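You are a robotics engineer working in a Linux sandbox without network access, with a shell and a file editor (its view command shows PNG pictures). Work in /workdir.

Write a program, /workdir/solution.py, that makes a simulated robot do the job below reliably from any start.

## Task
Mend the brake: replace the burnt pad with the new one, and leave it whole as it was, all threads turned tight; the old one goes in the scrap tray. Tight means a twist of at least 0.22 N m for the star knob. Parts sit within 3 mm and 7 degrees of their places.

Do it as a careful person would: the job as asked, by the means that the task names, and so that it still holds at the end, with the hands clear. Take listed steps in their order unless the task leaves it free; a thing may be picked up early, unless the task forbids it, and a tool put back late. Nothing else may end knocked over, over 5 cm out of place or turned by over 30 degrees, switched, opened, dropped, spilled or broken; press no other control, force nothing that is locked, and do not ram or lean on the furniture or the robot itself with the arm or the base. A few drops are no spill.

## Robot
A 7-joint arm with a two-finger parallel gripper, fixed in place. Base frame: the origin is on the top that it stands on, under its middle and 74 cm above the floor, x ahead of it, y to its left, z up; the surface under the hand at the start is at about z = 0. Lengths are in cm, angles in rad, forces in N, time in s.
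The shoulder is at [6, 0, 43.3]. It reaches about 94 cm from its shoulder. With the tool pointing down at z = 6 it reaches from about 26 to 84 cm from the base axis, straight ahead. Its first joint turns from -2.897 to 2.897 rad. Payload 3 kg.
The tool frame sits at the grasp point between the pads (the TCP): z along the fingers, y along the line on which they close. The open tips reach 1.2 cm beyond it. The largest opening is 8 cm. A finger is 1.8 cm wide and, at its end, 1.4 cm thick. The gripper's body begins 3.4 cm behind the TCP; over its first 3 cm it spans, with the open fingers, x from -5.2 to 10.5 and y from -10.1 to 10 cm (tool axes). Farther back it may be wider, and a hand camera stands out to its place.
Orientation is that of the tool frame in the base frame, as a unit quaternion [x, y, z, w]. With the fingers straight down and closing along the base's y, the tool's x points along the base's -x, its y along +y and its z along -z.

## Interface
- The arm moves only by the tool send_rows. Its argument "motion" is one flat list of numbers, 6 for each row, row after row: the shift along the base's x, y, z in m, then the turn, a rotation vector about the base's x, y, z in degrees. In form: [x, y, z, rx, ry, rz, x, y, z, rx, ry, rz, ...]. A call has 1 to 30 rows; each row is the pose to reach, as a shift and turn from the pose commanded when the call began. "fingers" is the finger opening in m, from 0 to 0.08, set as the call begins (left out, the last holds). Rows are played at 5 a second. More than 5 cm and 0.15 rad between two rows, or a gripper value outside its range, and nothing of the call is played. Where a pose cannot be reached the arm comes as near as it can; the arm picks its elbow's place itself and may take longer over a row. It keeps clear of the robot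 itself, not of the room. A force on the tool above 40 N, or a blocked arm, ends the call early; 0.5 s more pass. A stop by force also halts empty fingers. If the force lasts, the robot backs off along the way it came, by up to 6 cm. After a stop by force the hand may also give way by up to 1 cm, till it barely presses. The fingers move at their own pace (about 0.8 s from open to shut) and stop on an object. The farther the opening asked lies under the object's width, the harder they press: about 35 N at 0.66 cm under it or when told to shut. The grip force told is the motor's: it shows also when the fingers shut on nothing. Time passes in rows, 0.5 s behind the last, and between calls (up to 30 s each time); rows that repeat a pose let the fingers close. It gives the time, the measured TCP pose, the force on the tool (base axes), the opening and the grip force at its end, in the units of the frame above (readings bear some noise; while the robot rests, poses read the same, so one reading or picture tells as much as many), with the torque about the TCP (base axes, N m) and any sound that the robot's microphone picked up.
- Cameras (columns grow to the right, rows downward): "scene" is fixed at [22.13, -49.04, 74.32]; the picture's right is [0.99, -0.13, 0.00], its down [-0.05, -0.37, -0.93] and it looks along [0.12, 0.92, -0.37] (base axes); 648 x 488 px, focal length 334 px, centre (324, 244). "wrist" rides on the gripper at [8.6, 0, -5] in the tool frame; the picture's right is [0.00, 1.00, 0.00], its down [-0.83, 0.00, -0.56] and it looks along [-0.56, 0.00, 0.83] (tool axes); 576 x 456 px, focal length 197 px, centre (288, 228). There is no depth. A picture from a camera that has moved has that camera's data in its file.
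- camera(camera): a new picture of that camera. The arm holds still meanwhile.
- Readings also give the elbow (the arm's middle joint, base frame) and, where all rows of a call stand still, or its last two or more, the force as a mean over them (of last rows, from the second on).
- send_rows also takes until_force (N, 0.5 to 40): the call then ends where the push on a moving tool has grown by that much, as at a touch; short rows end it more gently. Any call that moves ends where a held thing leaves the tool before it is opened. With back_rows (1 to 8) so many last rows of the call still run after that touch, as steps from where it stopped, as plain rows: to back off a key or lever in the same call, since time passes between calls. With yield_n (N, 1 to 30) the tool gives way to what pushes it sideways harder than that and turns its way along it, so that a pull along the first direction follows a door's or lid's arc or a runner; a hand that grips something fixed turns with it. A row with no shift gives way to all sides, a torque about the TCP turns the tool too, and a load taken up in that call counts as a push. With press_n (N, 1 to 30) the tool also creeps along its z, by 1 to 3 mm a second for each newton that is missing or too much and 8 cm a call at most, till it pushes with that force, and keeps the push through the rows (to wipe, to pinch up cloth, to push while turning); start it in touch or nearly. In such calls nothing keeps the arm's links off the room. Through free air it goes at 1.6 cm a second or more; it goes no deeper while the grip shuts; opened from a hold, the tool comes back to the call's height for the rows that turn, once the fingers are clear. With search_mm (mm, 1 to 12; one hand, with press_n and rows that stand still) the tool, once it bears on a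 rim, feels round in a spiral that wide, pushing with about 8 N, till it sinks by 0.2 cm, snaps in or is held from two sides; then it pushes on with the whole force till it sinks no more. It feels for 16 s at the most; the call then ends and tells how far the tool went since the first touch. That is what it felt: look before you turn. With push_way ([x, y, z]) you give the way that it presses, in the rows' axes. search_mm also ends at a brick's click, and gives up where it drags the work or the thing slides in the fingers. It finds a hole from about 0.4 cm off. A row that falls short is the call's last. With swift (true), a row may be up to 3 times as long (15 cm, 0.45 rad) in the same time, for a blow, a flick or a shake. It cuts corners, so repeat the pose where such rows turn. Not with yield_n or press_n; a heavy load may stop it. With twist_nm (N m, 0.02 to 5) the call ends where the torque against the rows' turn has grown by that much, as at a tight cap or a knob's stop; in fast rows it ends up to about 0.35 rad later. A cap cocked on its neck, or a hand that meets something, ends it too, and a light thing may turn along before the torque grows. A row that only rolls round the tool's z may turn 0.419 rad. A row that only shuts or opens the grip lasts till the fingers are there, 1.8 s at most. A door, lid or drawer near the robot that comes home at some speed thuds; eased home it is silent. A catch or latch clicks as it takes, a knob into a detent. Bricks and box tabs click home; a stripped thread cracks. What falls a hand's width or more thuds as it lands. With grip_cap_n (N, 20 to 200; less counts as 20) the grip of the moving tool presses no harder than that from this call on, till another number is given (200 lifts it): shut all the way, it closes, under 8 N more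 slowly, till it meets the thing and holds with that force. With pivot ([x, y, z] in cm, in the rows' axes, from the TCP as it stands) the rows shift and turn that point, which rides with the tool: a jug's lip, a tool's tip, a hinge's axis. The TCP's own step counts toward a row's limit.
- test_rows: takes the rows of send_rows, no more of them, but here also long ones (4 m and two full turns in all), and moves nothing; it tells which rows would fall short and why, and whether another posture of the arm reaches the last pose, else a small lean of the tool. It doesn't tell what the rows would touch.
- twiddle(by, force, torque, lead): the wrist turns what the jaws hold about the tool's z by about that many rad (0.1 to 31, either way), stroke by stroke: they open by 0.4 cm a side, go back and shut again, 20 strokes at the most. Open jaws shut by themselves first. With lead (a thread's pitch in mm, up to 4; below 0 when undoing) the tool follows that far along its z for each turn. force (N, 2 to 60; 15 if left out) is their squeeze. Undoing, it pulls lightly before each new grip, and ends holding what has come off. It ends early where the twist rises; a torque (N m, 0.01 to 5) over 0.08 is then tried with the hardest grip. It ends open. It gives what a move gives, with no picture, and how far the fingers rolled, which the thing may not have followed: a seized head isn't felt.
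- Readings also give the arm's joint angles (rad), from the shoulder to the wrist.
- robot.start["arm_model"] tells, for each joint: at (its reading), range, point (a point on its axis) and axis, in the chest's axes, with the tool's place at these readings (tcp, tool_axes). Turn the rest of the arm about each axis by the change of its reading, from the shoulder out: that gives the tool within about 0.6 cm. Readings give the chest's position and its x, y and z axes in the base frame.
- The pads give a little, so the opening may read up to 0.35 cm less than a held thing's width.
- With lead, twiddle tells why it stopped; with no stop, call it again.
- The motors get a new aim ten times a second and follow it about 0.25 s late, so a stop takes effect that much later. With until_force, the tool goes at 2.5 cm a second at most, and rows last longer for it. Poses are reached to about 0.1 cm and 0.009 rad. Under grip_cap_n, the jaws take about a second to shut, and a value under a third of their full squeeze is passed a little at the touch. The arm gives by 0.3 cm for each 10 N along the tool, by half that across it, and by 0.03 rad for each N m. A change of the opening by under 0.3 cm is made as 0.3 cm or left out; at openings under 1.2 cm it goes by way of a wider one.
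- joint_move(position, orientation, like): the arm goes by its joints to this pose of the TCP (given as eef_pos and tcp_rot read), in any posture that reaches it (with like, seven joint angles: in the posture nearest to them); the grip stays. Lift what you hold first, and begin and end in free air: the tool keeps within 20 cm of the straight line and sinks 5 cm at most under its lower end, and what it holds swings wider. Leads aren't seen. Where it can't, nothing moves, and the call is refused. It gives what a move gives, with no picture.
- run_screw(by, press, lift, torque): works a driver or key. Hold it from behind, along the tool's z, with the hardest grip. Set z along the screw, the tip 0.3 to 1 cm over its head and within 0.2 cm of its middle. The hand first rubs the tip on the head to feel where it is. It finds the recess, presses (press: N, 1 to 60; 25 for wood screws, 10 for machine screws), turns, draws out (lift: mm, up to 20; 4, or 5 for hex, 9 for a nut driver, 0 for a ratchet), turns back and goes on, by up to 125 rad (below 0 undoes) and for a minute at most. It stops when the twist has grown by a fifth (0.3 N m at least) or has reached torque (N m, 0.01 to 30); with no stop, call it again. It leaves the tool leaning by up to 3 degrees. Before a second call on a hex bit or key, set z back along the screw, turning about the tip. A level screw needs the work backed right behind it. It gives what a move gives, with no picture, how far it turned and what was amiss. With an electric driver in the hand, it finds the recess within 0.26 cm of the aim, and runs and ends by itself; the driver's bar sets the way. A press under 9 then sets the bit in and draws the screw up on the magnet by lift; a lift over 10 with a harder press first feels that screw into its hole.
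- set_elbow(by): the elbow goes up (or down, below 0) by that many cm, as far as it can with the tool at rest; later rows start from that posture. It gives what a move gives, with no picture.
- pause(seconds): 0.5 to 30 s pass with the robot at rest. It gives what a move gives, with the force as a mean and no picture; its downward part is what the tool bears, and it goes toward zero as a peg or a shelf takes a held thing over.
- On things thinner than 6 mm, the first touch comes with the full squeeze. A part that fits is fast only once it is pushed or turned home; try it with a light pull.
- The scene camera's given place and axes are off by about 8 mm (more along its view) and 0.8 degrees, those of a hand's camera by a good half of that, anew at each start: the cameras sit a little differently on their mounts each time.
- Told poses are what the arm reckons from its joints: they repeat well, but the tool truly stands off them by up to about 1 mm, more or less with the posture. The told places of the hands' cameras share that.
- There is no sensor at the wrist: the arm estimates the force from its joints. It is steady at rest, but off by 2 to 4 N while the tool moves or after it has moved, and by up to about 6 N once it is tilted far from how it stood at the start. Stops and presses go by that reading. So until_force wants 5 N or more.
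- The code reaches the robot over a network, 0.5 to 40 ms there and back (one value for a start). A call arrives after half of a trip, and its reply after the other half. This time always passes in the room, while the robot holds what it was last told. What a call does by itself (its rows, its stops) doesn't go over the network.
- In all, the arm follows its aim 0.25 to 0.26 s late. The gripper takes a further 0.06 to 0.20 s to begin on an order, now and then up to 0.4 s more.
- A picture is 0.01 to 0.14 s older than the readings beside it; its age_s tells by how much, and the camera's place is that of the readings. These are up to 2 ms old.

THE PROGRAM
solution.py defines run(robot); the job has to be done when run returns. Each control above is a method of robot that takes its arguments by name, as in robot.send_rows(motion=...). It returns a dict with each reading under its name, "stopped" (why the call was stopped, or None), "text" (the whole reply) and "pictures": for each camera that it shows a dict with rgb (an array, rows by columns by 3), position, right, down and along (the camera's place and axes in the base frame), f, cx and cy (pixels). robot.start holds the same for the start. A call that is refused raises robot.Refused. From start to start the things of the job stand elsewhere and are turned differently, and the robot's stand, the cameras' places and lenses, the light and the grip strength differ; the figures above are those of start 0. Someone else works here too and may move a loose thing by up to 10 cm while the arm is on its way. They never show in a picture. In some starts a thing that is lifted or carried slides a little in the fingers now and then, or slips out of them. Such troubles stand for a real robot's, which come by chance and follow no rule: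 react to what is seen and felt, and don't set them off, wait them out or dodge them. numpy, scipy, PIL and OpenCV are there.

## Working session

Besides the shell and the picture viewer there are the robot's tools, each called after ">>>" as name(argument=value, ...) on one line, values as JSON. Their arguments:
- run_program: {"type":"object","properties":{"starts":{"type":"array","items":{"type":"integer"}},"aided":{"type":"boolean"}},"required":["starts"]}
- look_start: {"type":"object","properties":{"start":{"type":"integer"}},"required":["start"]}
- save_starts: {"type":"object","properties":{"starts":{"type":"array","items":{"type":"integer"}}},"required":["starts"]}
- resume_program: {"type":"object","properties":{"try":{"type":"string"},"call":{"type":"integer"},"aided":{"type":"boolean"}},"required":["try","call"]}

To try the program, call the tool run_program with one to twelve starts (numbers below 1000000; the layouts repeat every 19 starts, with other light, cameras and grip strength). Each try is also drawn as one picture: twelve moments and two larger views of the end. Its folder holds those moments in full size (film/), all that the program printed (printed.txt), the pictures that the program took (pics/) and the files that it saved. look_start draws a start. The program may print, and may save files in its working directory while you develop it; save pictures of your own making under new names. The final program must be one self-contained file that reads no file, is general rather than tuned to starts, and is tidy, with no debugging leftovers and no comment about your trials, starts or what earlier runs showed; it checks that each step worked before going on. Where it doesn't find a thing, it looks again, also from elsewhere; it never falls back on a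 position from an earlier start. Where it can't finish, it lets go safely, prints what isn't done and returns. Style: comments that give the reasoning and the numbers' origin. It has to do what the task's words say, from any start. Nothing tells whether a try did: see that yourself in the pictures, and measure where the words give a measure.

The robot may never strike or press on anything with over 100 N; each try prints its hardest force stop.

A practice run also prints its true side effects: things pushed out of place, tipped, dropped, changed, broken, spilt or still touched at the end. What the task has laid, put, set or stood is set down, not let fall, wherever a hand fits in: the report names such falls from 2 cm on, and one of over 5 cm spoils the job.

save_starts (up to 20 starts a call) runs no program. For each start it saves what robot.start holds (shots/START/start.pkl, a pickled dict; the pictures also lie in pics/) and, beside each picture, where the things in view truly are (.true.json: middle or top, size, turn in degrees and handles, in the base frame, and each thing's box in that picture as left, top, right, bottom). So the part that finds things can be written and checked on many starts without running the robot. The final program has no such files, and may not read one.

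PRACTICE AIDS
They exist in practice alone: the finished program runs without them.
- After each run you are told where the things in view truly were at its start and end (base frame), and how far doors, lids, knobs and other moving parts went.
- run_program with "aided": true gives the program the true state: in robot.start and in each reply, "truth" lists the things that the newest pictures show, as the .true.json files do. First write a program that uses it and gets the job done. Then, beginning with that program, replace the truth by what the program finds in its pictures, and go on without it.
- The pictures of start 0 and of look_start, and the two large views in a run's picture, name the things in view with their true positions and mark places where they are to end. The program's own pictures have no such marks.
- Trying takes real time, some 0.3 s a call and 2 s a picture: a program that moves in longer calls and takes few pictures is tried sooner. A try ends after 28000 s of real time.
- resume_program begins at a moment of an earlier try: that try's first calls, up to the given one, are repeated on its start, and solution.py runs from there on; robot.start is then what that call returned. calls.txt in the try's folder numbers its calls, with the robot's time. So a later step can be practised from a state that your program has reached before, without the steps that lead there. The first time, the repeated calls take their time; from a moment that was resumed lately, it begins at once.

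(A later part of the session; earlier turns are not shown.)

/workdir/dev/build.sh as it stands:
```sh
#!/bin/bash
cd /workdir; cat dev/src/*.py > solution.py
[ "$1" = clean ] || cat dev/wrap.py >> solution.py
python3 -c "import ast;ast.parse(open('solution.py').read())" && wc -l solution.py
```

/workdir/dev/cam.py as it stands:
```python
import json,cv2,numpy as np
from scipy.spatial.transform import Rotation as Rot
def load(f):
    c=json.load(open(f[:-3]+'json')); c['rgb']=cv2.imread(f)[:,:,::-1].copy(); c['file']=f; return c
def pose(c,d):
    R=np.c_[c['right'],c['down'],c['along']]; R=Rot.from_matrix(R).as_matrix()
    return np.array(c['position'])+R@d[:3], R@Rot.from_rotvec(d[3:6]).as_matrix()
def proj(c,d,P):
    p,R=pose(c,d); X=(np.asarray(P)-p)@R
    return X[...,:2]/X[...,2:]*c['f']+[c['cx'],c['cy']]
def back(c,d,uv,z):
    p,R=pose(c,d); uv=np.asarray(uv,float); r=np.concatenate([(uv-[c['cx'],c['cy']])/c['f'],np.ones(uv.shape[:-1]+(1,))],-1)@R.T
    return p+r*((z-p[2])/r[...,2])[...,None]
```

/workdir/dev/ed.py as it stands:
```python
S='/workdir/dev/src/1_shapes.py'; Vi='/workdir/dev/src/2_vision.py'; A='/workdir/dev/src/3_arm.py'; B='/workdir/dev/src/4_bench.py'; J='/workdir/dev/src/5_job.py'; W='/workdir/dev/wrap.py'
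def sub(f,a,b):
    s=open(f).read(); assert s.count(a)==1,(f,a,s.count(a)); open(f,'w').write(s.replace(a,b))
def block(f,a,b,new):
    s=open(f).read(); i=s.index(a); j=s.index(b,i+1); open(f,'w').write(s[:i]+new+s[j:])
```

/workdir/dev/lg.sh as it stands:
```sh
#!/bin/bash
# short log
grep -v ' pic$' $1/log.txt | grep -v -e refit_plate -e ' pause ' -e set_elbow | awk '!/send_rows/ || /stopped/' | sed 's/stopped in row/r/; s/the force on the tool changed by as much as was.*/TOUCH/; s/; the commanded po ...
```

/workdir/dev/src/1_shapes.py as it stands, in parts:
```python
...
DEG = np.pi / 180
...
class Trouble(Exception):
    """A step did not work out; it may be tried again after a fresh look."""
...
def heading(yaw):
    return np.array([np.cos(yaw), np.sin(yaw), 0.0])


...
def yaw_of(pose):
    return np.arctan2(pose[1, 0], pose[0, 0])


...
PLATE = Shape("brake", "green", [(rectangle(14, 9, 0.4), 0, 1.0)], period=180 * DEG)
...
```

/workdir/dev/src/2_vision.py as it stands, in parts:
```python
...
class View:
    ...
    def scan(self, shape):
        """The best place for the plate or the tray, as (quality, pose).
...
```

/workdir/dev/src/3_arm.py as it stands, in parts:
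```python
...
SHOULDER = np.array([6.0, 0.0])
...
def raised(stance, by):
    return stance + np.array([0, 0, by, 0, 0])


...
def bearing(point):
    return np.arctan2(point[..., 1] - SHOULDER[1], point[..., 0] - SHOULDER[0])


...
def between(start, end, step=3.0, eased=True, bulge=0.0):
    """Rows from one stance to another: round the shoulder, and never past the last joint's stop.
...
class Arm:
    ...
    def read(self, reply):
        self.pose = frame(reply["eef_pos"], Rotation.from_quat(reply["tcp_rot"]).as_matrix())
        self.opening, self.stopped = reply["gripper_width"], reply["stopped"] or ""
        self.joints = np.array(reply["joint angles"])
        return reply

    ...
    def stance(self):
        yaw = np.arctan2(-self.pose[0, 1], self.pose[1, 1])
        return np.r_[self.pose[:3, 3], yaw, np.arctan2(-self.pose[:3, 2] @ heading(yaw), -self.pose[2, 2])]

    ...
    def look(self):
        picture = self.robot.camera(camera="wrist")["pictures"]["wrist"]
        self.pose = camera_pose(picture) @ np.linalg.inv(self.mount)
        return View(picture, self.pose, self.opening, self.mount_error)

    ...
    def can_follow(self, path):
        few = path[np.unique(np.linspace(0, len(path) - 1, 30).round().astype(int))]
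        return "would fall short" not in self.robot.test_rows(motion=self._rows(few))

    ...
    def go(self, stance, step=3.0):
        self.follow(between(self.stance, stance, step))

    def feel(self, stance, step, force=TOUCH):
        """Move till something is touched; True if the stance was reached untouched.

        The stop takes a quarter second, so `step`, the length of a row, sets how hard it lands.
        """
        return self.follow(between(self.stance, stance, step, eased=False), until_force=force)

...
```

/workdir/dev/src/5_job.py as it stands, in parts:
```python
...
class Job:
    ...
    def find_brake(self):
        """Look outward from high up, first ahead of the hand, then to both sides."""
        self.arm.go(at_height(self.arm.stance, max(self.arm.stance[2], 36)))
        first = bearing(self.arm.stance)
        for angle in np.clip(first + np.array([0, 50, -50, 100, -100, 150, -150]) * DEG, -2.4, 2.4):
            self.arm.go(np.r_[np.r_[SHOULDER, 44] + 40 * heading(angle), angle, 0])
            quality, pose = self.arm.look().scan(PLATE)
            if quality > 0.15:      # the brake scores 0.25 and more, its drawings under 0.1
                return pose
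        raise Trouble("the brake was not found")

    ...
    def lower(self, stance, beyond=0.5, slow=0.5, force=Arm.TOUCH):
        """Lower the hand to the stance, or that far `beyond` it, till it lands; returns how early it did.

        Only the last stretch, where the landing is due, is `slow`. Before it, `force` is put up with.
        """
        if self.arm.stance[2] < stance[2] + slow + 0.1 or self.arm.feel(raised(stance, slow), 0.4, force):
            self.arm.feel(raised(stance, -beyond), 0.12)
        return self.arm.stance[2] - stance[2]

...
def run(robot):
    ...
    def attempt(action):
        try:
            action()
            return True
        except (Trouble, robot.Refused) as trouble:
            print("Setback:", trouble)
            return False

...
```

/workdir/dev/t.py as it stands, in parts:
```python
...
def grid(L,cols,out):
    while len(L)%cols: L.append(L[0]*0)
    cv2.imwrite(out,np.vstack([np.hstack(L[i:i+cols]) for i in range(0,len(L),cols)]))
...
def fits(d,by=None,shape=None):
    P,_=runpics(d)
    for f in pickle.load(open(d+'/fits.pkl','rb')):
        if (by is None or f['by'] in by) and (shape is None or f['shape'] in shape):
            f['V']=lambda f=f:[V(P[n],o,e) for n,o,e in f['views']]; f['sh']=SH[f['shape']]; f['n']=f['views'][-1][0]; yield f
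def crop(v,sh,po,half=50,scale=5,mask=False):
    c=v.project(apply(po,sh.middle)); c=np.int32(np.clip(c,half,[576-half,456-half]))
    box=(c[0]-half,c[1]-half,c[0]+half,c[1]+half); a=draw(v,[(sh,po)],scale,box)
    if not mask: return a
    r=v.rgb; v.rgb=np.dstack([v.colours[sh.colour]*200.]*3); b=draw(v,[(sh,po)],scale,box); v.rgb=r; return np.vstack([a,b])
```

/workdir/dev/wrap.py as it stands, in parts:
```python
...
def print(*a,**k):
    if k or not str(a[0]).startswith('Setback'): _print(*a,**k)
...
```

```bash
cd /workdir; for s in 23 32; do dev/lg.sh runs/037_start$s 150 | grep -B6 -A14 TROUBLE; echo ======; done; dev/lg.sh runs/037_start20 150 | grep -B8 -A14 'TROUBLE the hand met'
```

```text
   choose [20.35 55.22 10.23] tw60 yaw135 p48 cost 0.00 (best 0.00) via z16
   refit_hold spring [12.67 62.76 15.8 ] y90.1 t0.4 in-tool [-1.45  0.05  1.55] lp 48.4 s0.95 TRUE [12.7, 62.8, 15.9] y-90.0 t0
   #282 send_rows t659 [20.41, 55.18, 10.22] F [-0.4, 0.8, 0.4] w 2.32 33.2  r 14: TOUCH
   lower -0.10
pick star knob
   choose [ 6.37 54.13  2.  ] tw32 yaw121 p0 cost 0.15 (best 0.15) via z16
TROUBLE the star knob is not where it was (last support 0.00)
recover
retrieve star knob
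search star knob
   choose [ 2.22 55.24 31.13] tw71 yaw165 p34 cost 0.00 (best 0.00) via z31
inspect star knob
   choose [ 0.9  52.72 11.13] tw-6 yaw89 p34 cost 1.47 (best 1.47) via z31
   choose [ 7.94 52.58 11.19] tw2 yaw89 p34 cost 0.02 (best 0.02) via z11
   inspect [ 1.88 48.61  1.25] y7.8 t0.0 TRUE [1.8, 48.6, 1.3] y-112.0 t0
pick star knob
   choose [ 1.88 48.61  2.  ] tw33 yaw128 p0 cost 0.11 (best 0.11) via z11
   confirm star knob [ 1.89 48.54  1.25] y8.2 t0.0 s0.92 TRUE [1.8, 48.6, 1.3] y-112.0 t0
   lower 0.00
   confirm star knob [ 1.88 48.54  1.25] y6.4 t0.0 s0.45 TRUE [1.8, 48.6, 1.3] y-112.0 t0
thread
======
   choose [ 55.25 -20.29  10.32] tw60 yaw37 p48 cost 0.00 (best 0.00) via z16
   refit_hold spring [ 63.72 -13.71  15.72] y-0.6 t0.3 in-tool [-1.39  0.02  1.7 ] lp 47.9 s0.94 TRUE [63.7, -13.8, 15.8] y-180.0 t0
   #274 send_rows t638 [55.32, -20.31, 10.3] F [3.1, 1.3, -1.1] w 2.3 29.9  r 15: TOUCH
   lower -0.07
pick star knob
   choose [ 44.66 -34.03   2.  ] tw64 yaw23 p0 cost 0.15 (best 0.15) via z18
TROUBLE the star knob is not where it was (last support 0.00)
recover
retrieve star knob
search star knob
   choose [ 48.33 -31.54  31.04] tw70 yaw34 p34 cost 0.00 (best 0.00) via z31
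inspect star knob
   choose [ 42.69 -24.35  11.04] tw67 yaw34 p34 cost 0.00 (best 0.00) via z31
   choose [ 46.5  -30.19  10.98] tw70 yaw34 p34 cost 0.00 (best 0.00) via z11
   inspect [ 39.9  -27.4    1.25] y22.7 t0.0 TRUE [39.9, -27.4, 1.3] y23.0 t0
pick star knob
   choose [ 39.9 -27.4   2. ] tw62 yaw23 p0 cost 0.21 (best 0.21) via z11
   confirm star knob [ 39.89 -27.43   1.25] y23.5 t0.0 s0.89 TRUE [39.9, -27.4, 1.3] y23.0 t0
   lower -0.02
   confirm star knob [ 39.93 -27.39   1.25] y23.9 t0.0 s0.50 TRUE [39.9, -27.4, 1.3] y23.0 t0
thread
======
   refit_hold burnt pad [25.91 17.95  9.76] y8.7 t1.0 in-tool [-0.73  0.08  1.45] lp 30.9 s0.58 TRUE [26.0, 17.9, 9.8] y-171.0 t0
   #178 send_rows t475 [25.61, 18.07, 2.05] F [1.3, 2.3, 1.8] w 5.66 33.9  r 5: TOUCH
   lower 0.08
   confirm burnt pad [25.7  18.23  0.7 ] y8.3 t0.0 s0.57 TRUE [25.6, 18.1, 0.9] y-171.0 t0
pick new pad
   choose [33.53 62.22  1.59] tw126 yaw-168 p48 cost 1.03 (best 1.03) via z9
   confirm new pad [33.77 62.21  0.45] y-29.9 t0.0 s0.91 TRUE [33.8, 62.2, 0.5] y151.0 t0
   lower 0.35
TROUBLE the hand met something on its way to the new pad (last support 0.91)
recover
retrieve new pad
search new pad
   choose [28.74 61.24 31.03] tw71 yaw141 p34 cost 0.00 (best 0.00) via z31
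inspect new pad
   choose [30.47 65.   11.03] tw72 yaw141 p34 cost 0.00 (best 0.00) via z31
   choose [26.04 59.57 11.01] tw70 yaw141 p34 cost 0.00 (best 0.00) via z11
   inspect [33.76 62.26  0.45] y-29.1 t0.0 TRUE [33.8, 62.2, 0.5] y151.0 t0
pick new pad
   choose [33.49 62.35  1.59] tw96 yaw162 p48 cost 1.18 (best 1.18) via z11
   confirm new pad [33.77 62.21  0.45] y-25.2 t0.0 s0.91 TRUE [33.8, 62.2, 0.5] y151.0 t0
   lower 0.06
   confirm new pad [33.75 62.22  0.45] y-30.7 t0.0 s0.81 TRUE [33.8, 62.2, 0.5] y151.0 t0
thread
```

```bash
cd /workdir; grep -B8 -A4 'TROUBLE the hand met' runs/037_start20/log.txt | cut -c1-170; grep confirm runs/037_start20/log.txt | cut -c1-130
```

```text
pick new pad
   choose [33.53 62.22  1.59] tw126 yaw-168 p48 cost 1.03 (best 1.03) via z9
   #183 send_rows t480 [25.6, 18.04, 7.02] F [1.3, 2.5, -1.5] w 7.78 0.0   
   #187 pic
   confirm new pad [33.77 62.21  0.45] y-29.9 t0.0 s0.91 TRUE [33.8, 62.2, 0.5] y151.0 t0
   #189 send_rows t493 [33.55, 62.19, 2.1] F [1.4, 0.6, 1.7] w 7.78 0.0   
   #190 send_rows t494 [33.51, 62.33, 1.94] F [1.6, 1.4, 0.8] w 7.78 0.0   
   lower 0.35
TROUBLE the hand met something on its way to the new pad (last support 0.91)
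recover
   #191 pause t496 [33.5, 62.33, 1.94] F [1.5, 1.4, 0.8] w 7.78 0.1   
   #192 send_rows t498 [33.5, 62.33, 1.94] F [1.6, 1.4, 0.7] w 7.78 0.0   
retrieve new pad
   confirm star knob [ 6.43 46.87  1.25] y116.8 t0.0 s0.95 TRUE [6.5, 46.9, 1.3] y-63.0 t0
   confirm spring [40.06 33.02  1.6 ] y90.0 t0.0 s1.00 TRUE [40.2, 33.0, 1.6] y-90.0 t0
   confirm thrust ring [ 9.07 57.82  0.45] y90.3 t0.0 s0.99 TRUE [9.2, 57.8, 0.5] y-90.0 t0
   confirm hub [46.93 22.08  1.7 ] y90.0 t0.0 s0.78 TRUE [47.0, 22.0, 1.7] y-90.0 t0
   confirm burnt pad [20.1  62.01  0.4 ] y119.8 t0.0 s0.85 TRUE [20.2, 62.0, 0.5] y-60.0 t0
   confirm burnt pad [20.05 62.06  0.4 ] y119.8 t0.0 s0.85 TRUE [20.2, 62.0, 0.5] y-60.0 t0
   confirm burnt pad [20.07 62.09  0.4 ] y119.8 t0.0 s0.78 TRUE [20.2, 62.0, 0.5] y-60.0 t0
   confirm burnt pad [25.7  18.23  0.7 ] y8.3 t0.0 s0.57 TRUE [25.6, 18.1, 0.9] y-171.0 t0
   confirm new pad [33.77 62.21  0.45] y-29.9 t0.0 s0.91 TRUE [33.8, 62.2, 0.5] y151.0 t0
   confirm new pad [33.77 62.21  0.45] y-25.2 t0.0 s0.91 TRUE [33.8, 62.2, 0.5] y151.0 t0
   confirm new pad [33.75 62.22  0.45] y-30.7 t0.0 s0.81 TRUE [33.8, 62.2, 0.5] y151.0 t0
   confirm hub [46.92 22.1   1.7 ] y90.0 t0.0 s0.88 TRUE [47.0, 22.0, 1.7] y-90.0 t0
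   confirm hub [46.93 22.08  1.7 ] y90.0 t0.0 s0.55 TRUE [47.0, 22.0, 1.7] y-90.0 t0
   confirm hub [46.91 22.12  1.7 ] y0.0 t0.0 s0.90 TRUE [47.0, 22.1, 1.7] y-94.0 t0
   confirm hub [46.92 22.09  1.7 ] y0.0 t0.0 s0.55 TRUE [47.0, 22.1, 1.7] y-94.0 t0
   confirm thrust ring [ 9.06 57.79  0.45] y90.3 t0.0 s1.00 TRUE [9.2, 57.8, 0.5] y-90.0 t0
   confirm thrust ring [ 9.07 57.79  0.45] y90.3 t0.0 s0.90 TRUE [9.2, 57.8, 0.5] y-90.0 t0
   confirm spring [40.08 32.95  1.6 ] y90.0 t0.0 s0.96 TRUE [40.2, 33.0, 1.6] y-90.0 t0
   confirm spring [40.09 32.93  1.6 ] y90.0 t0.0 s0.96 TRUE [40.2, 33.0, 1.6] y-90.0 t0
   confirm star knob [ 6.43 46.87  1.25] y116.4 t0.0 s0.90 TRUE [6.5, 46.9, 1.3] y-63.0 t0
   confirm star knob [ 6.49 46.88  1.25] y114.0 t0.0 s0.56 TRUE [6.5, 46.9, 1.3] y-63.0 t0
```

```bash
cd /workdir; cat > /tmp/e.py <<'E'
exec(open('/workdir/dev/ed.py').read())
block(J,'''        first = bearing(self.arm.stance)
''','''        raise Trouble("the brake was not found")''','''        first = np.clip(bearing(self.arm.stance), -80 * DEG, 80 * DEG)  # farther back is the mast
        for angle in np.clip(first + np.array([0, 50, -50, 100, -100, 150, -150]) * DEG, -2.4, 2.4):
            lookouts = [np.r_[np.r_[SHOULDER, 44] + radius * heading(angle), angle, 0] for radius in (40, 50)]
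            lookout = next((s for s in lookouts if self.arm.can_follow(between(self.arm.stance, s))), None)
            if lookout is not None:
                self.arm.go(lookout)
                quality, pose = self.arm.look().scan(PLATE)
                if quality > 0.15:      # the brake scores 0.25 and more, its drawings under 0.1
                    return pose
''')
sub(J,'''            self.arm.feel(raised(stance, -beyond), 0.12)
        return''','''            end = raised(stance, -beyond)
            if self.arm.feel(end, 0.12) and self.arm.stance[2] > end[2] + 0.15:
                self.arm.feel(end, 0.12)    # over such short rows the arm sometimes stays behind
        return''')
sub(J,'''        except (Trouble, robot.Refused) as trouble:
''','''        except (Trouble, robot.Refused, ValueError) as trouble:     # ValueError: nothing to fit
''')
E
python3 /tmp/e.py; dev/build.sh; awk 'length>110' dev/src/*.py | wc -l;  awk 'length>100' dev/src/*.py | wc -l
```

```text
1703 solution.py
14
84
```

>>> run_program(starts=[37,38,39,40,41,42,43,44,45,46,47,48], aided=true)

```text
start 37: the program ran to its end; ended at 877 s after 337 calls; force stops 0; side effects: none; picture: runs/038_start37/film.png
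truly, at the start (base frame, cm): new pad middle [27.2, 73.1, 0.5], turned -112.0 degrees; brake hub middle [15.5, 55.0, 5.6], turned -90.0 degrees; brass thrust ring middle [15.5, 55.0, 7.7], turned -90.0 degrees; yellow spring middle [15.5, 55.0, 9.8], turned -90.0 degrees; star knob middle [15.5, 55.0, 12.6], turned -90.0 degrees; burnt pad middle [15.5, 55.0, 3.4], turned -90.0 degrees; scrap tray top [20.0, 28.0, 0.3], turned 90.0 degrees
truly, at the end (base frame, cm): new pad middle [15.4, 55.0, 3.4], turned -90.0 degrees; brake hub middle [15.5, 55.1, 5.6], turned -89.0 degrees; brass thrust ring middle [15.4, 55.0, 7.7], turned -90.0 degrees; yellow spring middle [15.4, 55.1, 9.8], turned -90.0 degrees; star knob middle [15.5, 55.0, 12.6], turned -146.0 degrees; burnt pad middle [20.6, 28.1, 0.9], turned 139.0 degrees; scrap tray top [20.0, 28.0, 0.3], turned 90.0 degrees; scrap tray middle [20.0, 28.0, 1.5], turned -90.0 degrees; leaflet middle [48.9, 78.9, 13.3], turned -84.0 degrees
The brake is mended.

start 38: the program ran to its end; ended at 895 s after 336 calls; force stops 0; side effects: none; picture: runs/038_start38/film.png
truly, at the start (base frame, cm): new pad middle [28.4, 62.7, 0.5], turned 165.0 degrees; brake hub middle [15.5, 55.0, 5.6], turned -90.0 degrees; brass thrust ring middle [15.5, 55.0, 7.7], turned -90.0 degrees; yellow spring middle [15.5, 55.0, 9.8], turned -90.0 degrees; star knob middle [15.5, 55.0, 12.6], turned -90.0 degrees; burnt pad middle [15.5, 55.0, 3.4], turned -90.0 degrees; scrap tray top [20.0, 28.0, 0.3], turned 90.0 degrees; scrap tray middle [20.0, 28.0, 1.5], turned -90.0 degrees
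truly, at the end (base frame, cm): brake hub middle [15.5, 55.0, 5.6], turned -89.0 degrees; yellow spring middle [15.5, 55.1, 9.8], turned -91.0 degrees; star knob middle [15.5, 55.0, 12.6], turned -147.0 degrees; burnt pad middle [19.7, 28.1, 0.9], turned 19.0 degrees; scrap tray top [20.0, 28.0, 0.3], turned 90.0 degrees; scrap tray middle [20.0, 28.0, 1.5], turned -90.0 degrees
The brake is mended.

start 39: the program ran to its end; ended at 913 s after 353 calls; force stops 0; side effects: none; picture: runs/038_start39/film.png
truly, at the start (base frame, cm): new pad middle [33.8, 62.3, 0.5], turned 151.0 degrees; brake hub middle [20.5, 45.0, 5.6], turned -90.0 degrees; brass thrust ring middle [20.5, 45.0, 7.7], turned -90.0 degrees; yellow spring middle [20.5, 45.0, 9.8], turned -90.0 degrees; star knob middle [20.5, 45.0, 12.6], turned -90.0 degrees; burnt pad middle [20.5, 45.0, 3.4], turned -90.0 degrees; scrap tray top [25.0, 18.0, 0.3], turned 90.0 degrees
truly, at the end (base frame, cm): brake hub middle [20.5, 45.0, 5.6], turned -91.0 degrees; yellow spring middle [20.6, 45.0, 9.8], turned -90.0 degrees; star knob middle [20.5, 45.0, 12.6], turned -31.0 degrees; burnt pad middle [25.6, 18.1, 0.9], turned -173.0 degrees; scrap tray top [25.0, 18.0, 0.3], turned 90.0 degrees; scrap tray middle [25.0, 18.0, 1.5], turned -90.0 degrees; leaflet middle [52.3, 72.5, 13.3], turned -94.0 degrees
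The brake is mended.

start 40: the program ran to its end; ended at 2570 s after 1684 calls; force stops 0; side effects: none; picture: runs/038_start40/film.png
truly, at the start (base frame, cm): new pad middle [18.9, 65.8, 0.5], turned -72.0 degrees; brake hub middle [20.5, 50.0, 5.6], turned -90.0 degrees; brass thrust ring middle [20.5, 50.0, 7.7], turned -90.0 degrees; yellow spring middle [20.5, 50.0, 9.8], turned -90.0 degrees; star knob middle [20.5, 50.0, 12.6], turned -90.0 degrees; burnt pad middle [20.5, 50.0, 3.4], turned -90.0 degrees; scrap tray top [25.0, 23.0, 0.3], turned 90.0 degrees; trial roll middle [64.0, -5.0, 4.9], turned -60.0 degrees; scrap tray middle [25.0, 23.0, 1.5], turned -90.0 degrees
truly, at the end (base frame, cm): new pad middle [20.5, 50.0, 3.5], turned -89.0 degrees; brake hub middle [20.5, 50.1, 5.6], turned -91.0 degrees; brass thrust ring middle [20.5, 50.0, 7.8], turned -90.0 degrees; yellow spring middle [20.5, 50.1, 9.8], turned -82.0 degrees; star knob middle [8.3, 39.7, 2.4], turned -43.0 degrees; burnt pad middle [25.8, 23.1, 0.9], turned 149.0 degrees; scrap tray top [25.0, 23.0, 0.3], turned 90.0 degrees; scrap tray middle [25.0, 23.0, 1.5], turned -90.0 degrees
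Not done: the star knob is not fitted

start 41: the program ran to its end; ended at 1016 s after 409 calls; force stops 0; side effects: none; picture: runs/038_start41/film.png
truly, at the start (base frame, cm): new pad middle [27.9, 44.3, 0.5], turned 109.0 degrees; brake hub middle [10.5, 50.0, 5.6], turned -90.0 degrees; brass thrust ring middle [10.5, 50.0, 7.7], turned -90.0 degrees; star knob middle [10.5, 50.0, 12.6], turned -90.0 degrees; burnt pad middle [10.5, 50.0, 3.4], turned -90.0 degrees; scrap tray top [15.0, 23.0, 0.3], turned 90.0 degrees; scrap tray middle [15.0, 23.0, 1.5], turned -90.0 degrees
truly, at the end (base frame, cm): star knob middle [10.5, 50.0, 12.6], turned -139.0 degrees; burnt pad middle [15.0, 26.0, 0.9], turned -116.0 degrees; scrap tray top [15.0, 23.0, 0.3], turned 90.0 degrees; leaflet middle [29.8, 85.1, 13.3], turned -91.0 degrees; scrap tray middle [15.0, 23.0, 1.5], turned -90.0 degrees
The brake is mended.

start 42: the program ran to its end; ended at 891 s after 328 calls; force stops 0; side effects: none; picture: runs/038_start42/film.png
truly, at the start (base frame, cm): new pad middle [24.0, 73.7, 0.5], turned -172.0 degrees; brake hub middle [20.5, 55.0, 5.6], turned -90.0 degrees; brass thrust ring middle [20.5, 55.0, 7.7], turned -90.0 degrees; yellow spring middle [20.5, 55.0, 9.8], turned -90.0 degrees; star knob middle [20.5, 55.0, 12.6], turned -90.0 degrees; burnt pad middle [20.5, 55.0, 3.4], turned -90.0 degrees; scrap tray top [25.0, 28.0, 0.3], turned 90.0 degrees
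truly, at the end (base frame, cm): brake hub middle [20.5, 55.0, 5.6], turned -91.0 degrees; star knob middle [20.5, 55.0, 12.6], turned -154.0 degrees; burnt pad middle [25.0, 28.2, 0.9], turned 155.0 degrees; scrap tray top [25.0, 28.0, 0.3], turned 90.0 degrees; leaflet middle [50.5, 83.8, 13.3], turned -79.0 degrees; scrap tray middle [25.0, 28.0, 1.5], turned -90.0 degrees
The brake is mended.

start 43: the program ran to its end; ended at 875 s after 343 calls; force stops 0; side effects: none; picture: runs/038_start43/film.png
truly, at the start (base frame, cm): new pad middle [22.9, 65.1, 0.5], turned 147.0 degrees; brake hub middle [20.5, 50.0, 5.6], turned -90.0 degrees; brass thrust ring middle [20.5, 50.0, 7.7], turned -90.0 degrees; star knob middle [20.5, 50.0, 12.6], turned -90.0 degrees; scrap tray top [25.0, 23.0, 0.3], turned 90.0 degrees
truly, at the end (base frame, cm): brake hub middle [20.5, 50.0, 5.6], turned -90.0 degrees; brass thrust ring middle [20.5, 50.0, 7.7], turned -90.0 degrees; star knob middle [20.5, 50.0, 12.6], turned 85.0 degrees; burnt pad middle [25.0, 23.3, 0.9], turned 116.0 degrees; scrap tray top [25.0, 23.0, 0.3], turned 90.0 degrees; leaflet middle [54.2, 68.5, 13.3], turned -75.0 degrees; scrap tray middle [25.0, 23.0, 1.5], turned -90.0 degrees
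The brake is mended.

start 44: the program ran to its end; ended at 913 s after 363 calls; force stops 0; side effects: none; picture: runs/038_start44/film.png
truly, at the start (base frame, cm): new pad middle [27.1, -46.0, 0.5], turned -83.0 degrees; brake hub middle [31.5, -39.2, 5.6], turned 135.0 degrees; brass thrust ring middle [31.5, -39.2, 7.7], turned 135.0 degrees; yellow spring middle [31.5, -39.2, 9.8], turned 135.0 degrees; star knob middle [31.5, -39.2, 12.6], turned 135.0 degrees; burnt pad middle [31.5, -39.2, 3.4], turned 135.0 degrees; scrap tray top [9.2, -23.3, 0.3], turned -45.0 degrees; scrap tray middle [9.2, -23.3, 1.5], turned 135.0 degrees
truly, at the end (base frame, cm): new pad middle [31.6, -39.2, 3.4], turned -45.0 degrees; brake hub middle [31.5, -39.3, 5.6], turned 135.0 degrees; brass thrust ring middle [31.5, -39.2, 7.7], turned 121.0 degrees; yellow spring middle [31.5, -39.3, 9.8], turned 134.0 degrees; star knob middle [31.5, -39.2, 12.6], turned 76.0 degrees; burnt pad middle [8.7, -23.8, 0.9], turned -14.0 degrees; scrap tray top [9.2, -23.3, 0.3], turned -45.0 degrees; scrap tray middle [9.2, -23.3, 1.5], turned 135.0 degrees; leaflet middle [17.4, -75.0, 13.3], turned 137.0 degrees
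The brake is mended.

start 45: the program ran to its end; ended at 869 s after 332 calls; force stops 0; side effects: none; picture: runs/038_start45/film.png
truly, at the start (base frame, cm): new pad middle [49.6, 45.4, 0.5], turned 165.0 degrees; brake hub middle [46.3, 24.4, 5.6], turned -135.0 degrees; brass thrust ring middle [46.3, 24.4, 7.7], turned -135.0 degrees; yellow spring middle [46.3, 24.4, 9.8], turned -135.0 degrees; star knob middle [46.3, 24.4, 12.6], turned -135.0 degrees; burnt pad middle [46.3, 24.4, 3.4], turned -135.0 degrees; scrap tray top [30.4, 2.1, 0.3], turned 45.0 degrees
truly, at the end (base frame, cm): brake hub middle [46.3, 24.4, 5.6], turned -165.0 degrees; yellow spring middle [46.3, 24.4, 9.8], turned -135.0 degrees; star knob middle [46.3, 24.4, 12.6], turned 157.0 degrees; burnt pad middle [30.5, 2.0, 0.9], turned -37.0 degrees; scrap tray top [30.4, 2.1, 0.3], turned 45.0 degrees; leaflet middle [81.8, 21.8, 13.3], turned -148.0 degrees; scrap tray middle [30.4, 2.1, 1.5], turned -135.0 degrees
The brake is mended.

start 46: the program ran to its end; ended at 936 s after 360 calls; force stops 0; side effects: none; picture: runs/038_start46/film.png
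truly, at the start (base frame, cm): new pad middle [15.6, 68.4, 0.5], turned -23.0 degrees; brake hub middle [20.5, 55.0, 5.6], turned -90.0 degrees; brass thrust ring middle [20.5, 55.0, 7.7], turned -90.0 degrees; yellow spring middle [20.5, 55.0, 9.8], turned -90.0 degrees; star knob middle [20.5, 55.0, 12.6], turned -90.0 degrees; burnt pad middle [20.5, 55.0, 3.4], turned -90.0 degrees; scrap tray top [25.0, 28.0, 0.3], turned 90.0 degrees; scrap tray middle [25.0, 28.0, 1.5], turned -90.0 degrees
truly, at the end (base frame, cm): new pad middle [20.4, 55.1, 3.4], turned -89.0 degrees; brake hub middle [20.5, 55.0, 5.6], turned -90.0 degrees; yellow spring middle [20.4, 55.0, 9.8], turned -68.0 degrees; star knob middle [20.5, 55.0, 12.6], turned -94.0 degrees; burnt pad middle [25.0, 28.0, 0.9], turned -145.0 degrees; scrap tray top [25.0, 28.0, 0.3], turned 90.0 degrees; leaflet middle [44.6, 78.2, 13.3], turned -91.0 degrees; scrap tray middle [25.0, 28.0, 1.5], turned -90.0 degrees
The brake is mended.

start 47: the program ran to its end; ended at 902 s after 340 calls; force stops 0; side effects: none; picture: runs/038_start47/film.png
truly, at the start (base frame, cm): new pad middle [4.0, 70.1, 0.5], turned -57.0 degrees; brake hub middle [20.5, 55.0, 5.6], turned -90.0 degrees; brass thrust ring middle [20.5, 55.0, 7.7], turned -90.0 degrees; yellow spring middle [20.5, 55.0, 9.8], turned -90.0 degrees; star knob middle [20.5, 55.0, 12.6], turned -90.0 degrees; burnt pad middle [20.5, 55.0, 3.4], turned -90.0 degrees; scrap tray top [25.0, 28.0, 0.3], turned 90.0 degrees; scrap tray middle [25.0, 28.0, 1.5], turned -90.0 degrees
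truly, at the end (base frame, cm): brake hub middle [20.5, 55.0, 5.6], turned -90.0 degrees; star knob middle [20.5, 55.0, 12.6], turned -161.0 degrees; burnt pad middle [24.9, 28.1, 0.9], turned 123.0 degrees; scrap tray top [25.0, 28.0, 0.3], turned 90.0 degrees; leaflet middle [54.8, 69.7, 13.3], turned -88.0 degrees; scrap tray middle [25.0, 28.0, 1.5], turned -90.0 degrees
The brake is mended.

start 48: the program ran to its end; ended at 891 s after 346 calls; force stops 0; side effects: none; picture: runs/038_start48/film.png
truly, at the start (base frame, cm): new pad middle [18.5, 71.7, 0.5], turned 33.0 degrees; brake hub middle [20.5, 50.0, 5.6], turned -90.0 degrees; brass thrust ring middle [20.5, 50.0, 7.7], turned -90.0 degrees; yellow spring middle [20.5, 50.0, 9.8], turned -90.0 degrees; star knob middle [20.5, 50.0, 12.6], turned -90.0 degrees; burnt pad middle [20.5, 50.0, 3.4], turned -90.0 degrees; scrap tray top [25.0, 23.0, 0.3], turned 90.0 degrees; scrap tray middle [25.0, 23.0, 1.5], turned -90.0 degrees; trial roll middle [64.0, -5.0, 4.9], turned -60.0 degrees
truly, at the end (base frame, cm): new pad middle [20.5, 50.0, 3.4], turned 89.0 degrees; brake hub middle [20.5, 50.0, 5.6], turned 30.0 degrees; brass thrust ring middle [20.5, 50.0, 7.7], turned -90.0 degrees; yellow spring middle [20.4, 50.0, 9.8], turned -73.0 degrees; star knob middle [20.5, 50.0, 12.6], turned -97.0 degrees; burnt pad middle [25.0, 22.9, 0.9], turned 84.0 degrees; scrap tray top [25.0, 23.0, 0.3], turned 90.0 degrees; leaflet middle [51.4, 65.9, 13.3], turned -81.0 degrees; scrap tray middle [25.0, 23.0, 1.5], turned -90.0 degrees
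The brake is mended.
```

```bash
cd /workdir; grep TROUBLE runs/038_*/log.txt | sed 's/; the commanded.*//' | cut -c1-130 | uniq -c | head -50; dev/lg.sh runs/038_start40 150 | grep -n TROUBLE | head -3;  dev/lg.sh runs/038_start40 150 | awk '/TROUBLE/{f=1} f' | head -75
```

```text
      1 runs/038_start39/log.txt:TROUBLE the hand met something on its way to the new pad (last support 0.84)
      1 runs/038_start39/log.txt:TROUBLE stopped in row 3: the arm was blocked (forearm on something outside)
      1 runs/038_start40/log.txt:TROUBLE stopped in row 14: the held thing left the tool
      1 runs/038_start40/log.txt:TROUBLE the star knob is not where it was (last support 0.38)
      1 runs/038_start40/log.txt:TROUBLE the star knob is not where it was (last support 0.35)
      1 runs/038_start40/log.txt:TROUBLE the star knob is not where it was (last support 0.41)
      1 runs/038_start40/log.txt:TROUBLE the star knob is not where it was (last support 0.36)
      1 runs/038_start40/log.txt:TROUBLE the star knob is not where it was (last support 0.41)
      1 runs/038_start40/log.txt:TROUBLE the star knob is not where it was (last support 0.42)
      1 runs/038_start40/log.txt:TROUBLE the star knob is not where it was (last support 0.40)
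      1 runs/038_start40/log.txt:TROUBLE the star knob is not where it was (last support 0.38)
      1 runs/038_start40/log.txt:TROUBLE the star knob is not where it was (last support 0.34)
      1 runs/038_start40/log.txt:TROUBLE the star knob is not where it was (last support 0.39)
      1 runs/038_start40/log.txt:TROUBLE the star knob is not where it was (last support 0.40)
      1 runs/038_start40/log.txt:TROUBLE the star knob is not where it was (last support 0.36)
      1 runs/038_start40/log.txt:TROUBLE the star knob is not where it was (last support 0.34)
      1 runs/038_start40/log.txt:TROUBLE the star knob is not where it was (last support 0.33)
      1 runs/038_start40/log.txt:TROUBLE the star knob is not where it was (last support 0.39)
      1 runs/038_start40/log.txt:TROUBLE the star knob is not where it was (last support 0.41)
      2 runs/038_start40/log.txt:TROUBLE the star knob is not where it was (last support 0.37)
      1 runs/038_start40/log.txt:TROUBLE the star knob is not where it was (last support 0.39)
      1 runs/038_start40/log.txt:TROUBLE the star knob is not where it was (last support 0.37)
      1 runs/038_start40/log.txt:TROUBLE the star knob is not where it was (last support 0.38)
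      1 runs/038_start40/log.txt:TROUBLE the star knob is not where it was (last support 0.43)
      1 runs/038_start40/log.txt:TROUBLE the star knob is not where it was (last support 0.36)
      1 runs/038_start40/log.txt:TROUBLE the star knob is not where it was (last support 0.39)
      2 runs/038_start40/log.txt:TROUBLE the star knob is not where it was (last support 0.37)
      1 runs/038_start40/log.txt:TROUBLE the star knob is not where it was (last support 0.38)
      1 runs/038_start40/log.txt:TROUBLE the star knob is not where it was (last support 0.37)
      1 runs/038_start40/log.txt:TROUBLE the star knob is not where it was (last support 0.42)
      1 runs/038_start40/log.txt:TROUBLE the star knob is not where it was (last support 0.38)
      1 runs/038_start40/log.txt:TROUBLE the star knob is not where it was (last support 0.37)
      2 runs/038_start40/log.txt:TROUBLE the star knob is not where it was (last support 0.41)
      1 runs/038_start40/log.txt:TROUBLE the star knob is not where it was (last support 0.39)
      1 runs/038_start40/log.txt:TROUBLE the star knob is not where it was (last support 0.36)
      1 runs/038_start40/log.txt:TROUBLE the star knob is not where it was (last support 0.37)
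      1 runs/038_start40/log.txt:TROUBLE the star knob is not where it was (last support 0.34)
      3 runs/038_start40/log.txt:TROUBLE the star knob is not where it was (last support 0.39)
      1 runs/038_start40/log.txt:TROUBLE the star knob is not where it was (last support 0.41)
      1 runs/038_start40/log.txt:TROUBLE the star knob is not where it was (last support 0.39)
      1 runs/038_start40/log.txt:TROUBLE the star knob is not where it was (last support 0.35)
      1 runs/038_start40/log.txt:TROUBLE the star knob is not where it was (last support 0.37)
      1 runs/038_start40/log.txt:TROUBLE the star knob is not where it was (last support 0.36)
      1 runs/038_start40/log.txt:TROUBLE the star knob is not where it was (last support 0.35)
      1 runs/038_start40/log.txt:TROUBLE the star knob is not where it was (last support 0.39)
      1 runs/038_start40/log.txt:TROUBLE the star knob is not where it was (last support 0.38)
      1 runs/038_start40/log.txt:TROUBLE the star knob is not where it was (last support 0.39)
      1 runs/038_start40/log.txt:TROUBLE the star knob is not where it was (last support 0.42)
      1 runs/038_start40/log.txt:TROUBLE the star knob is not where it was (last support 0.35)
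      1 runs/038_start40/log.txt:TROUBLE the star knob is not where it was (last support 0.39)
17:TROUBLE r 14: the held thing left the tool
115:TROUBLE the star knob is not where it was (last support 0.38)
126:TROUBLE the star knob is not where it was (last support 0.35)
TROUBLE r 14: the held thing left the tool
recover
retrieve star knob
search star knob
   choose [ 5.77 44.01 31.13] tw70 yaw160 p34 cost 0.00 (best 0.00) via z31
inspect star knob
   choose [ 5.   41.96 11.13] tw23 yaw115 p34 cost 0.79 (best 0.79) via z31
   choose [11.34 44.75 11.19] tw32 yaw115 p34 cost 0.20 (best 0.20) via z13
   inspect [ 8.37 39.73  2.31] y-133.0 t90.0 TRUE [8.3, 39.7, 2.4] y-43.0 t90
slide_off spring
   choose [20.36 50.28 10.27] tw60 yaw134 p48 cost 0.00 (best 0.00) via z16
   lower 0.01
park
   choose [ 6.67 52.22  2.1 ] tw15 yaw104 p48 cost 1.24 (best 1.24) via z18
   refit_hold spring [ 6.74 52.02  7.47] y60.3 t0.7 in-tool [-1.52  0.04  1.63] lp 48.3 s0.90 TRUE [6.7, 52.0, 7.6] y-120.0 t0
   lower -0.36
   confirm spring [ 6.69 52.    1.6 ] y60.3 t0.0 s0.96 TRUE [6.6, 52.0, 1.6] y-97.0 t0
slide_off thrust ring
   choose [20.39 50.14  8.89] tw60 yaw134 p48 cost 0.00 (best 0.00) via z16
   lower 0.06
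park
   choose [40.07 38.27  1.66] tw85 yaw134 p48 cost 1.29 (best 1.29) via z18
   refit_hold thrust ring [40.21 37.98  6.15] y90.0 t1.5 in-tool [-1.33  0.02  1.48] lp 49.5 s0.78 TRUE [40.2, 38.0, 6.4] y-90.0 t0
   #119 send_rows t377 [40.06, 38.27, 1.68] F [-0.2, -0.5, 2.0] w 3.09 35.2  r 3: TOUCH
   lower -0.34
   confirm thrust ring [40.26 38.08  0.45] y89.9 t0.0 s0.92 TRUE [40.2, 38.1, 0.5] y-90.0 t0
slide_off hub
   choose [20.39 50.17  6.47] tw60 yaw134 p48 cost 0.00 (best 0.00) via z16
   lower 0.04
park
   choose [46.93 27.25  2.56] tw100 yaw134 p48 cost 1.77 (best 1.77) via z18
   refit_hold hub [46.99 27.09  7.48] y90.2 t0.5 in-tool [-2.01  0.02  1.95] lp 48.5 s0.72 TRUE [47.0, 27.2, 7.7] y-90.0 t0
   #142 send_rows t420 [46.97, 27.28, 2.57] F [0.2, -0.8, -4.7] w 3.75 34.8  r 9: TOUCH
   lower -0.24
   confirm hub [47.09 27.13  1.7 ] y90.0 t0.0 s0.78 TRUE [47.1, 27.2, 1.7] y-90.0 t0
slide_off burnt pad
   choose [20.39 50.14  4.59] tw60 yaw134 p48 cost 0.00 (best 0.00) via z16
   lower -0.02
park
   #161 test row 11, 12, 13, 14, 15, 16 (row 11: the arm is stretched; short by 0.4 cm and 0.035 rad; another posture of the arm reaches the last pose
   #162 test row 12, 13, 14, 15, 16, 17, 18, 19 (row 12: the arm is stretched; short by 0.5 cm and 0.035 rad; another posture of the arm reaches the l
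   choose [33.81 46.24  1.56] tw75 yaw134 p48 cost 3.00 (best 2.91) via z16
   refit_hold burnt pad [33.91 46.12  6.39] y90.1 t0.7 in-tool [-1.09  0.    1.21] lp 47.6 s0.85 TRUE [33.8, 46.2, 6.5] y-90.0 t0
   #169 send_rows t465 [33.79, 46.22, 1.55] F [-1.2, 1.0, -1.6] w 5.7 35.2  r 8: TOUCH
   lower -0.09
   confirm burnt pad [33.9  46.01  0.4 ] y90.0 t0.0 s0.96 TRUE [33.9, 46.1, 0.5] y-89.0 t0
scrap
pick burnt pad
   choose [34.03 45.88  1.56] tw75 yaw134 p20 cost 0.20 (best 0.20) via z7
   confirm burnt pad [33.88 46.1   0.4 ] y90.0 t0.0 s0.83 TRUE [33.9, 46.1, 0.5] y-89.0 t0
   lower 0.01
   confirm burnt pad [33.92 46.02  0.4 ] y90.0 t0.0 s0.69 TRUE [33.9, 46.1, 0.5] y-89.0 t0
   choose [25.71 23.    1.87] tw-39 yaw10 p20 cost 2.50 (best 2.50) via z11
   refit_hold burnt pad [26.05 23.1   9.73] y-34.2 t0.7 in-tool [-0.81  0.    1.41] lp 19.2 s0.83 TRUE [25.9, 23.1, 9.8] y146.0 t0
   #191 send_rows t502 [25.67, 23.1, 1.97] F [0.4, -1.3, -0.1] w 5.7 34.7  r 7: TOUCH
   lower 0.03
   confirm burnt pad [26.08 23.19  0.7 ] y-33.6 t0.0 s0.76 TRUE [25.8, 23.1, 0.9] y149.0 t0
pick new pad
   choose [18.7  65.98  1.59] tw85 yaw164 p48 cost 0.81 (best 0.81) via z17
   confirm new pad [18.9  65.73  0.45] y20.2 t0.0 s0.86 TRUE [18.9, 65.8, 0.5] y-72.0 t0
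   lower -0.04
   confirm new pad [18.92 65.64  0.45] y18.2 t0.0 s0.50 TRUE [18.9, 65.8, 0.5] y-72.0 t0
thread
   choose [20.33 50.11  4.59] tw70 yaw144 p48 cost 0.23 (best 0.23) via z16
   refit_hold new pad [11.66 56.44 14.38] y-3.1 t1.1 in-tool [-1.24 -0.    1.42] lp 49.1 s0.95 TRUE [11.6, 56.5, 14.7] y-92.0 t1
   #218 send_rows t548 [20.34, 50.12, 4.57] F [-0.7, -1.0, -0.2] w 5.67 35.3  r 17: TOUCH
   lower -0.35
pick hub
   choose [46.89 27.34  2.57] tw100 yaw134 p48 cost 0.00 (best 0.00) via z16
   confirm hub [47.11 27.15  1.7 ] y90.0 t0.0 s0.85 TRUE [47.1, 27.2, 1.7] y-90.0 t0
   lower 0.03
   confirm hub [47.09 27.06  1.7 ] y90.0 t0.0 s0.47 TRUE [47.1, 27.2, 1.7] y-90.0 t0
thread
   choose [20.36 50.19  6.51] tw60 yaw134 p48 cost 0.00 (best 0.00) via z17
   refit_hold hub [12.96 57.86 15.7 ] y89.9 t0.3 in-tool [-1.99  0.04  2.04] lp 48.2 s0.78 TRUE [13.0, 57.9, 15.9] y-91.0 t0
```

```bash
cd /workdir; dev/lg.sh runs/038_start40 150 | sed -n 108,140p; echo; dev/lg.sh runs/038_start39 170 | grep -B10 -A16 TROUBLE | head -70; cat > dev/t23.py <<'E'
exec(open('/workdir/dev/t.py').read())
L=[]
F=list(fits('runs/038_start40',['confirm'],['star knob']))
for f in F[:8]:
    v=f['V']()[0]; print(f['n'],f['support'],f['pose'][:3,3],yaw_of(f['pose'])/DEG); L.append(crop(v,f['sh'],f['pose'],60,3,True))
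grid(L[:4],4,'/tmp/a.png')
E
python3 dev/t23.py
```

```text
thread
   choose [20.35 50.27 10.25] tw60 yaw134 p48 cost 0.00 (best 0.00) via z16
   refit_hold spring [12.95 58.03 15.79] y75.6 t0.5 in-tool [-1.44  0.    1.59] lp 48.5 s0.92 TRUE [12.9, 58.1, 15.9] y-82.0 t0
   #296 send_rows t673 [20.42, 50.24, 10.25] F [-1.1, 0.0, -0.5] w 2.28 35.0  r 15: TOUCH
   lower -0.09
pick star knob
   choose [ 8.12 39.47  2.31] tw-40 yaw47 p-10 cost 5.60 (best 5.60) via z16
TROUBLE the star knob is not where it was (last support 0.38)
recover
retrieve star knob
search star knob
   choose [ 5.11 42.03 31.13] tw69 yaw160 p34 cost 0.00 (best 0.00) via z31
inspect star knob
   choose [ 4.95 42.   11.13] tw24 yaw115 p34 cost 0.79 (best 0.79) via z31
   choose [11.36 44.91 11.16] tw32 yaw115 p34 cost 0.17 (best 0.17) via z13
   inspect [ 8.36 39.74  2.31] y-132.7 t90.0 TRUE [8.3, 39.7, 2.4] y-43.0 t90
pick star knob
   choose [ 8.11 39.48  2.31] tw-40 yaw47 p-10 cost 6.31 (best 6.31) via z13
TROUBLE the star knob is not where it was (last support 0.35)
recover
retrieve star knob
search star knob
   choose [ 5.09 42.05 31.13] tw69 yaw160 p34 cost 0.00 (best 0.00) via z31
inspect star knob
   choose [ 4.94 42.   11.13] tw24 yaw115 p34 cost 0.79 (best 0.79) via z31
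   choose [11.3  45.   11.22] tw32 yaw116 p34 cost 0.10 (best 0.10) via z13
   inspect [ 8.37 39.76  2.31] y-132.9 t90.0 TRUE [8.3, 39.7, 2.4] y-43.0 t90
pick star knob
   choose [ 8.12 39.5   2.31] tw-40 yaw47 p-10 cost 7.00 (best 7.00) via z13
TROUBLE the star knob is not where it was (last support 0.41)
recover
retrieve star knob
search star knob

   confirm burnt pad [20.11 62.09  0.4 ] y119.6 t0.0 s0.80 TRUE [20.3, 62.0, 0.5] y-60.0 t0
   choose [25.82 18.08  1.84] tw-23 yaw19 p30 cost 3.48 (best 3.48) via z13
   refit_hold burnt pad [25.68 18.14  9.77] y6.7 t0.6 in-tool [-0.67  0.12  1.33] lp 29.7 s0.79 TRUE [25.7, 18.0, 9.8] y-173.0 t0
   #175 send_rows t479 [25.65, 18.13, 1.93] F [0.7, -1.0, -0.6] w 5.67 26.7  r 6: TOUCH
   lower 0.11
   confirm burnt pad [25.64 18.27  0.7 ] y6.7 t0.0 s0.74 TRUE [25.6, 18.1, 0.9] y-173.0 t0
pick new pad
   choose [33.48 62.46  1.59] tw126 yaw-168 p48 cost 0.68 (best 0.68) via z9
   confirm new pad [33.7  62.27  0.45] y-28.7 t0.0 s0.84 TRUE [33.8, 62.3, 0.5] y151.0 t0
   lower 0.31
TROUBLE the hand met something on its way to the new pad (last support 0.84)
recover
   #191 send_rows t503 [33.42, 62.42, 1.97] F [2.4, 2.2, -1.4] w 7.77 0.1  r 3: the arm was blocked (forearm on something outside);  
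TROUBLE r 3: the arm was blocked (forearm on something outside)
retrieve new pad
search new pad
   choose [28.64 61.31 31.05] tw71 yaw141 p34 cost 0.00 (best 0.00) via z31
inspect new pad
   choose [30.4  65.15 11.05] tw72 yaw141 p34 cost 0.00 (best 0.00) via z31
   choose [26.01 59.75 11.04] tw70 yaw141 p34 cost 0.00 (best 0.00) via z11
   inspect [33.68 62.33  0.45] y-29.3 t0.0 TRUE [33.8, 62.3, 0.5] y151.0 t0
pick new pad
   choose [33.4  62.41  1.59] tw96 yaw162 p48 cost 1.17 (best 1.17) via z11
   confirm new pad [33.66 62.3   0.45] y-28.9 t0.0 s0.84 TRUE [33.8, 62.3, 0.5] y151.0 t0
   lower 0.03
   confirm new pad [33.7  62.24  0.45] y-25.3 t0.0 s0.62 TRUE [33.8, 62.3, 0.5] y151.0 t0
thread
   choose [20.33 45.39  4.63] tw29 yaw101 p48 cost 0.37 (best 0.37) via z16
   refit_hold new pad [18.19 55.9  14.47] y-89.4 t0.9 in-tool [-1.    0.14  1.5 ] lp 49.3 s1.00 TRUE [18.3, 55.8, 14.7] y91.0 t0
   #226 send_rows t550 [20.44, 45.62, 5.15] F [-0.3, -1.6, -0.5] w 5.67 27.2  r 10: TOUCH
306 0.39 [ 9.45 40.72  2.31] -137.49190213820393
306 0.37755102040816324 [ 9.47 40.67  2.31] -139.0969401039227
333 0.3838383838383838 [ 9.46 40.7   2.31] -137.8996359910567
333 0.35 [ 9.53 40.64  2.31] -140.45978142413654
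360 0.40816326530612246 [ 9.44 40.73  2.31] -136.86470361516237
360 0.40816326530612246 [ 9.45 40.73  2.31] -137.40635567866846
387 0.38 [ 9.47 40.76  2.31] -136.8060214027981
387 0.35714285714285715 [ 9.53 40.69  2.31] -140.34340632865252
```

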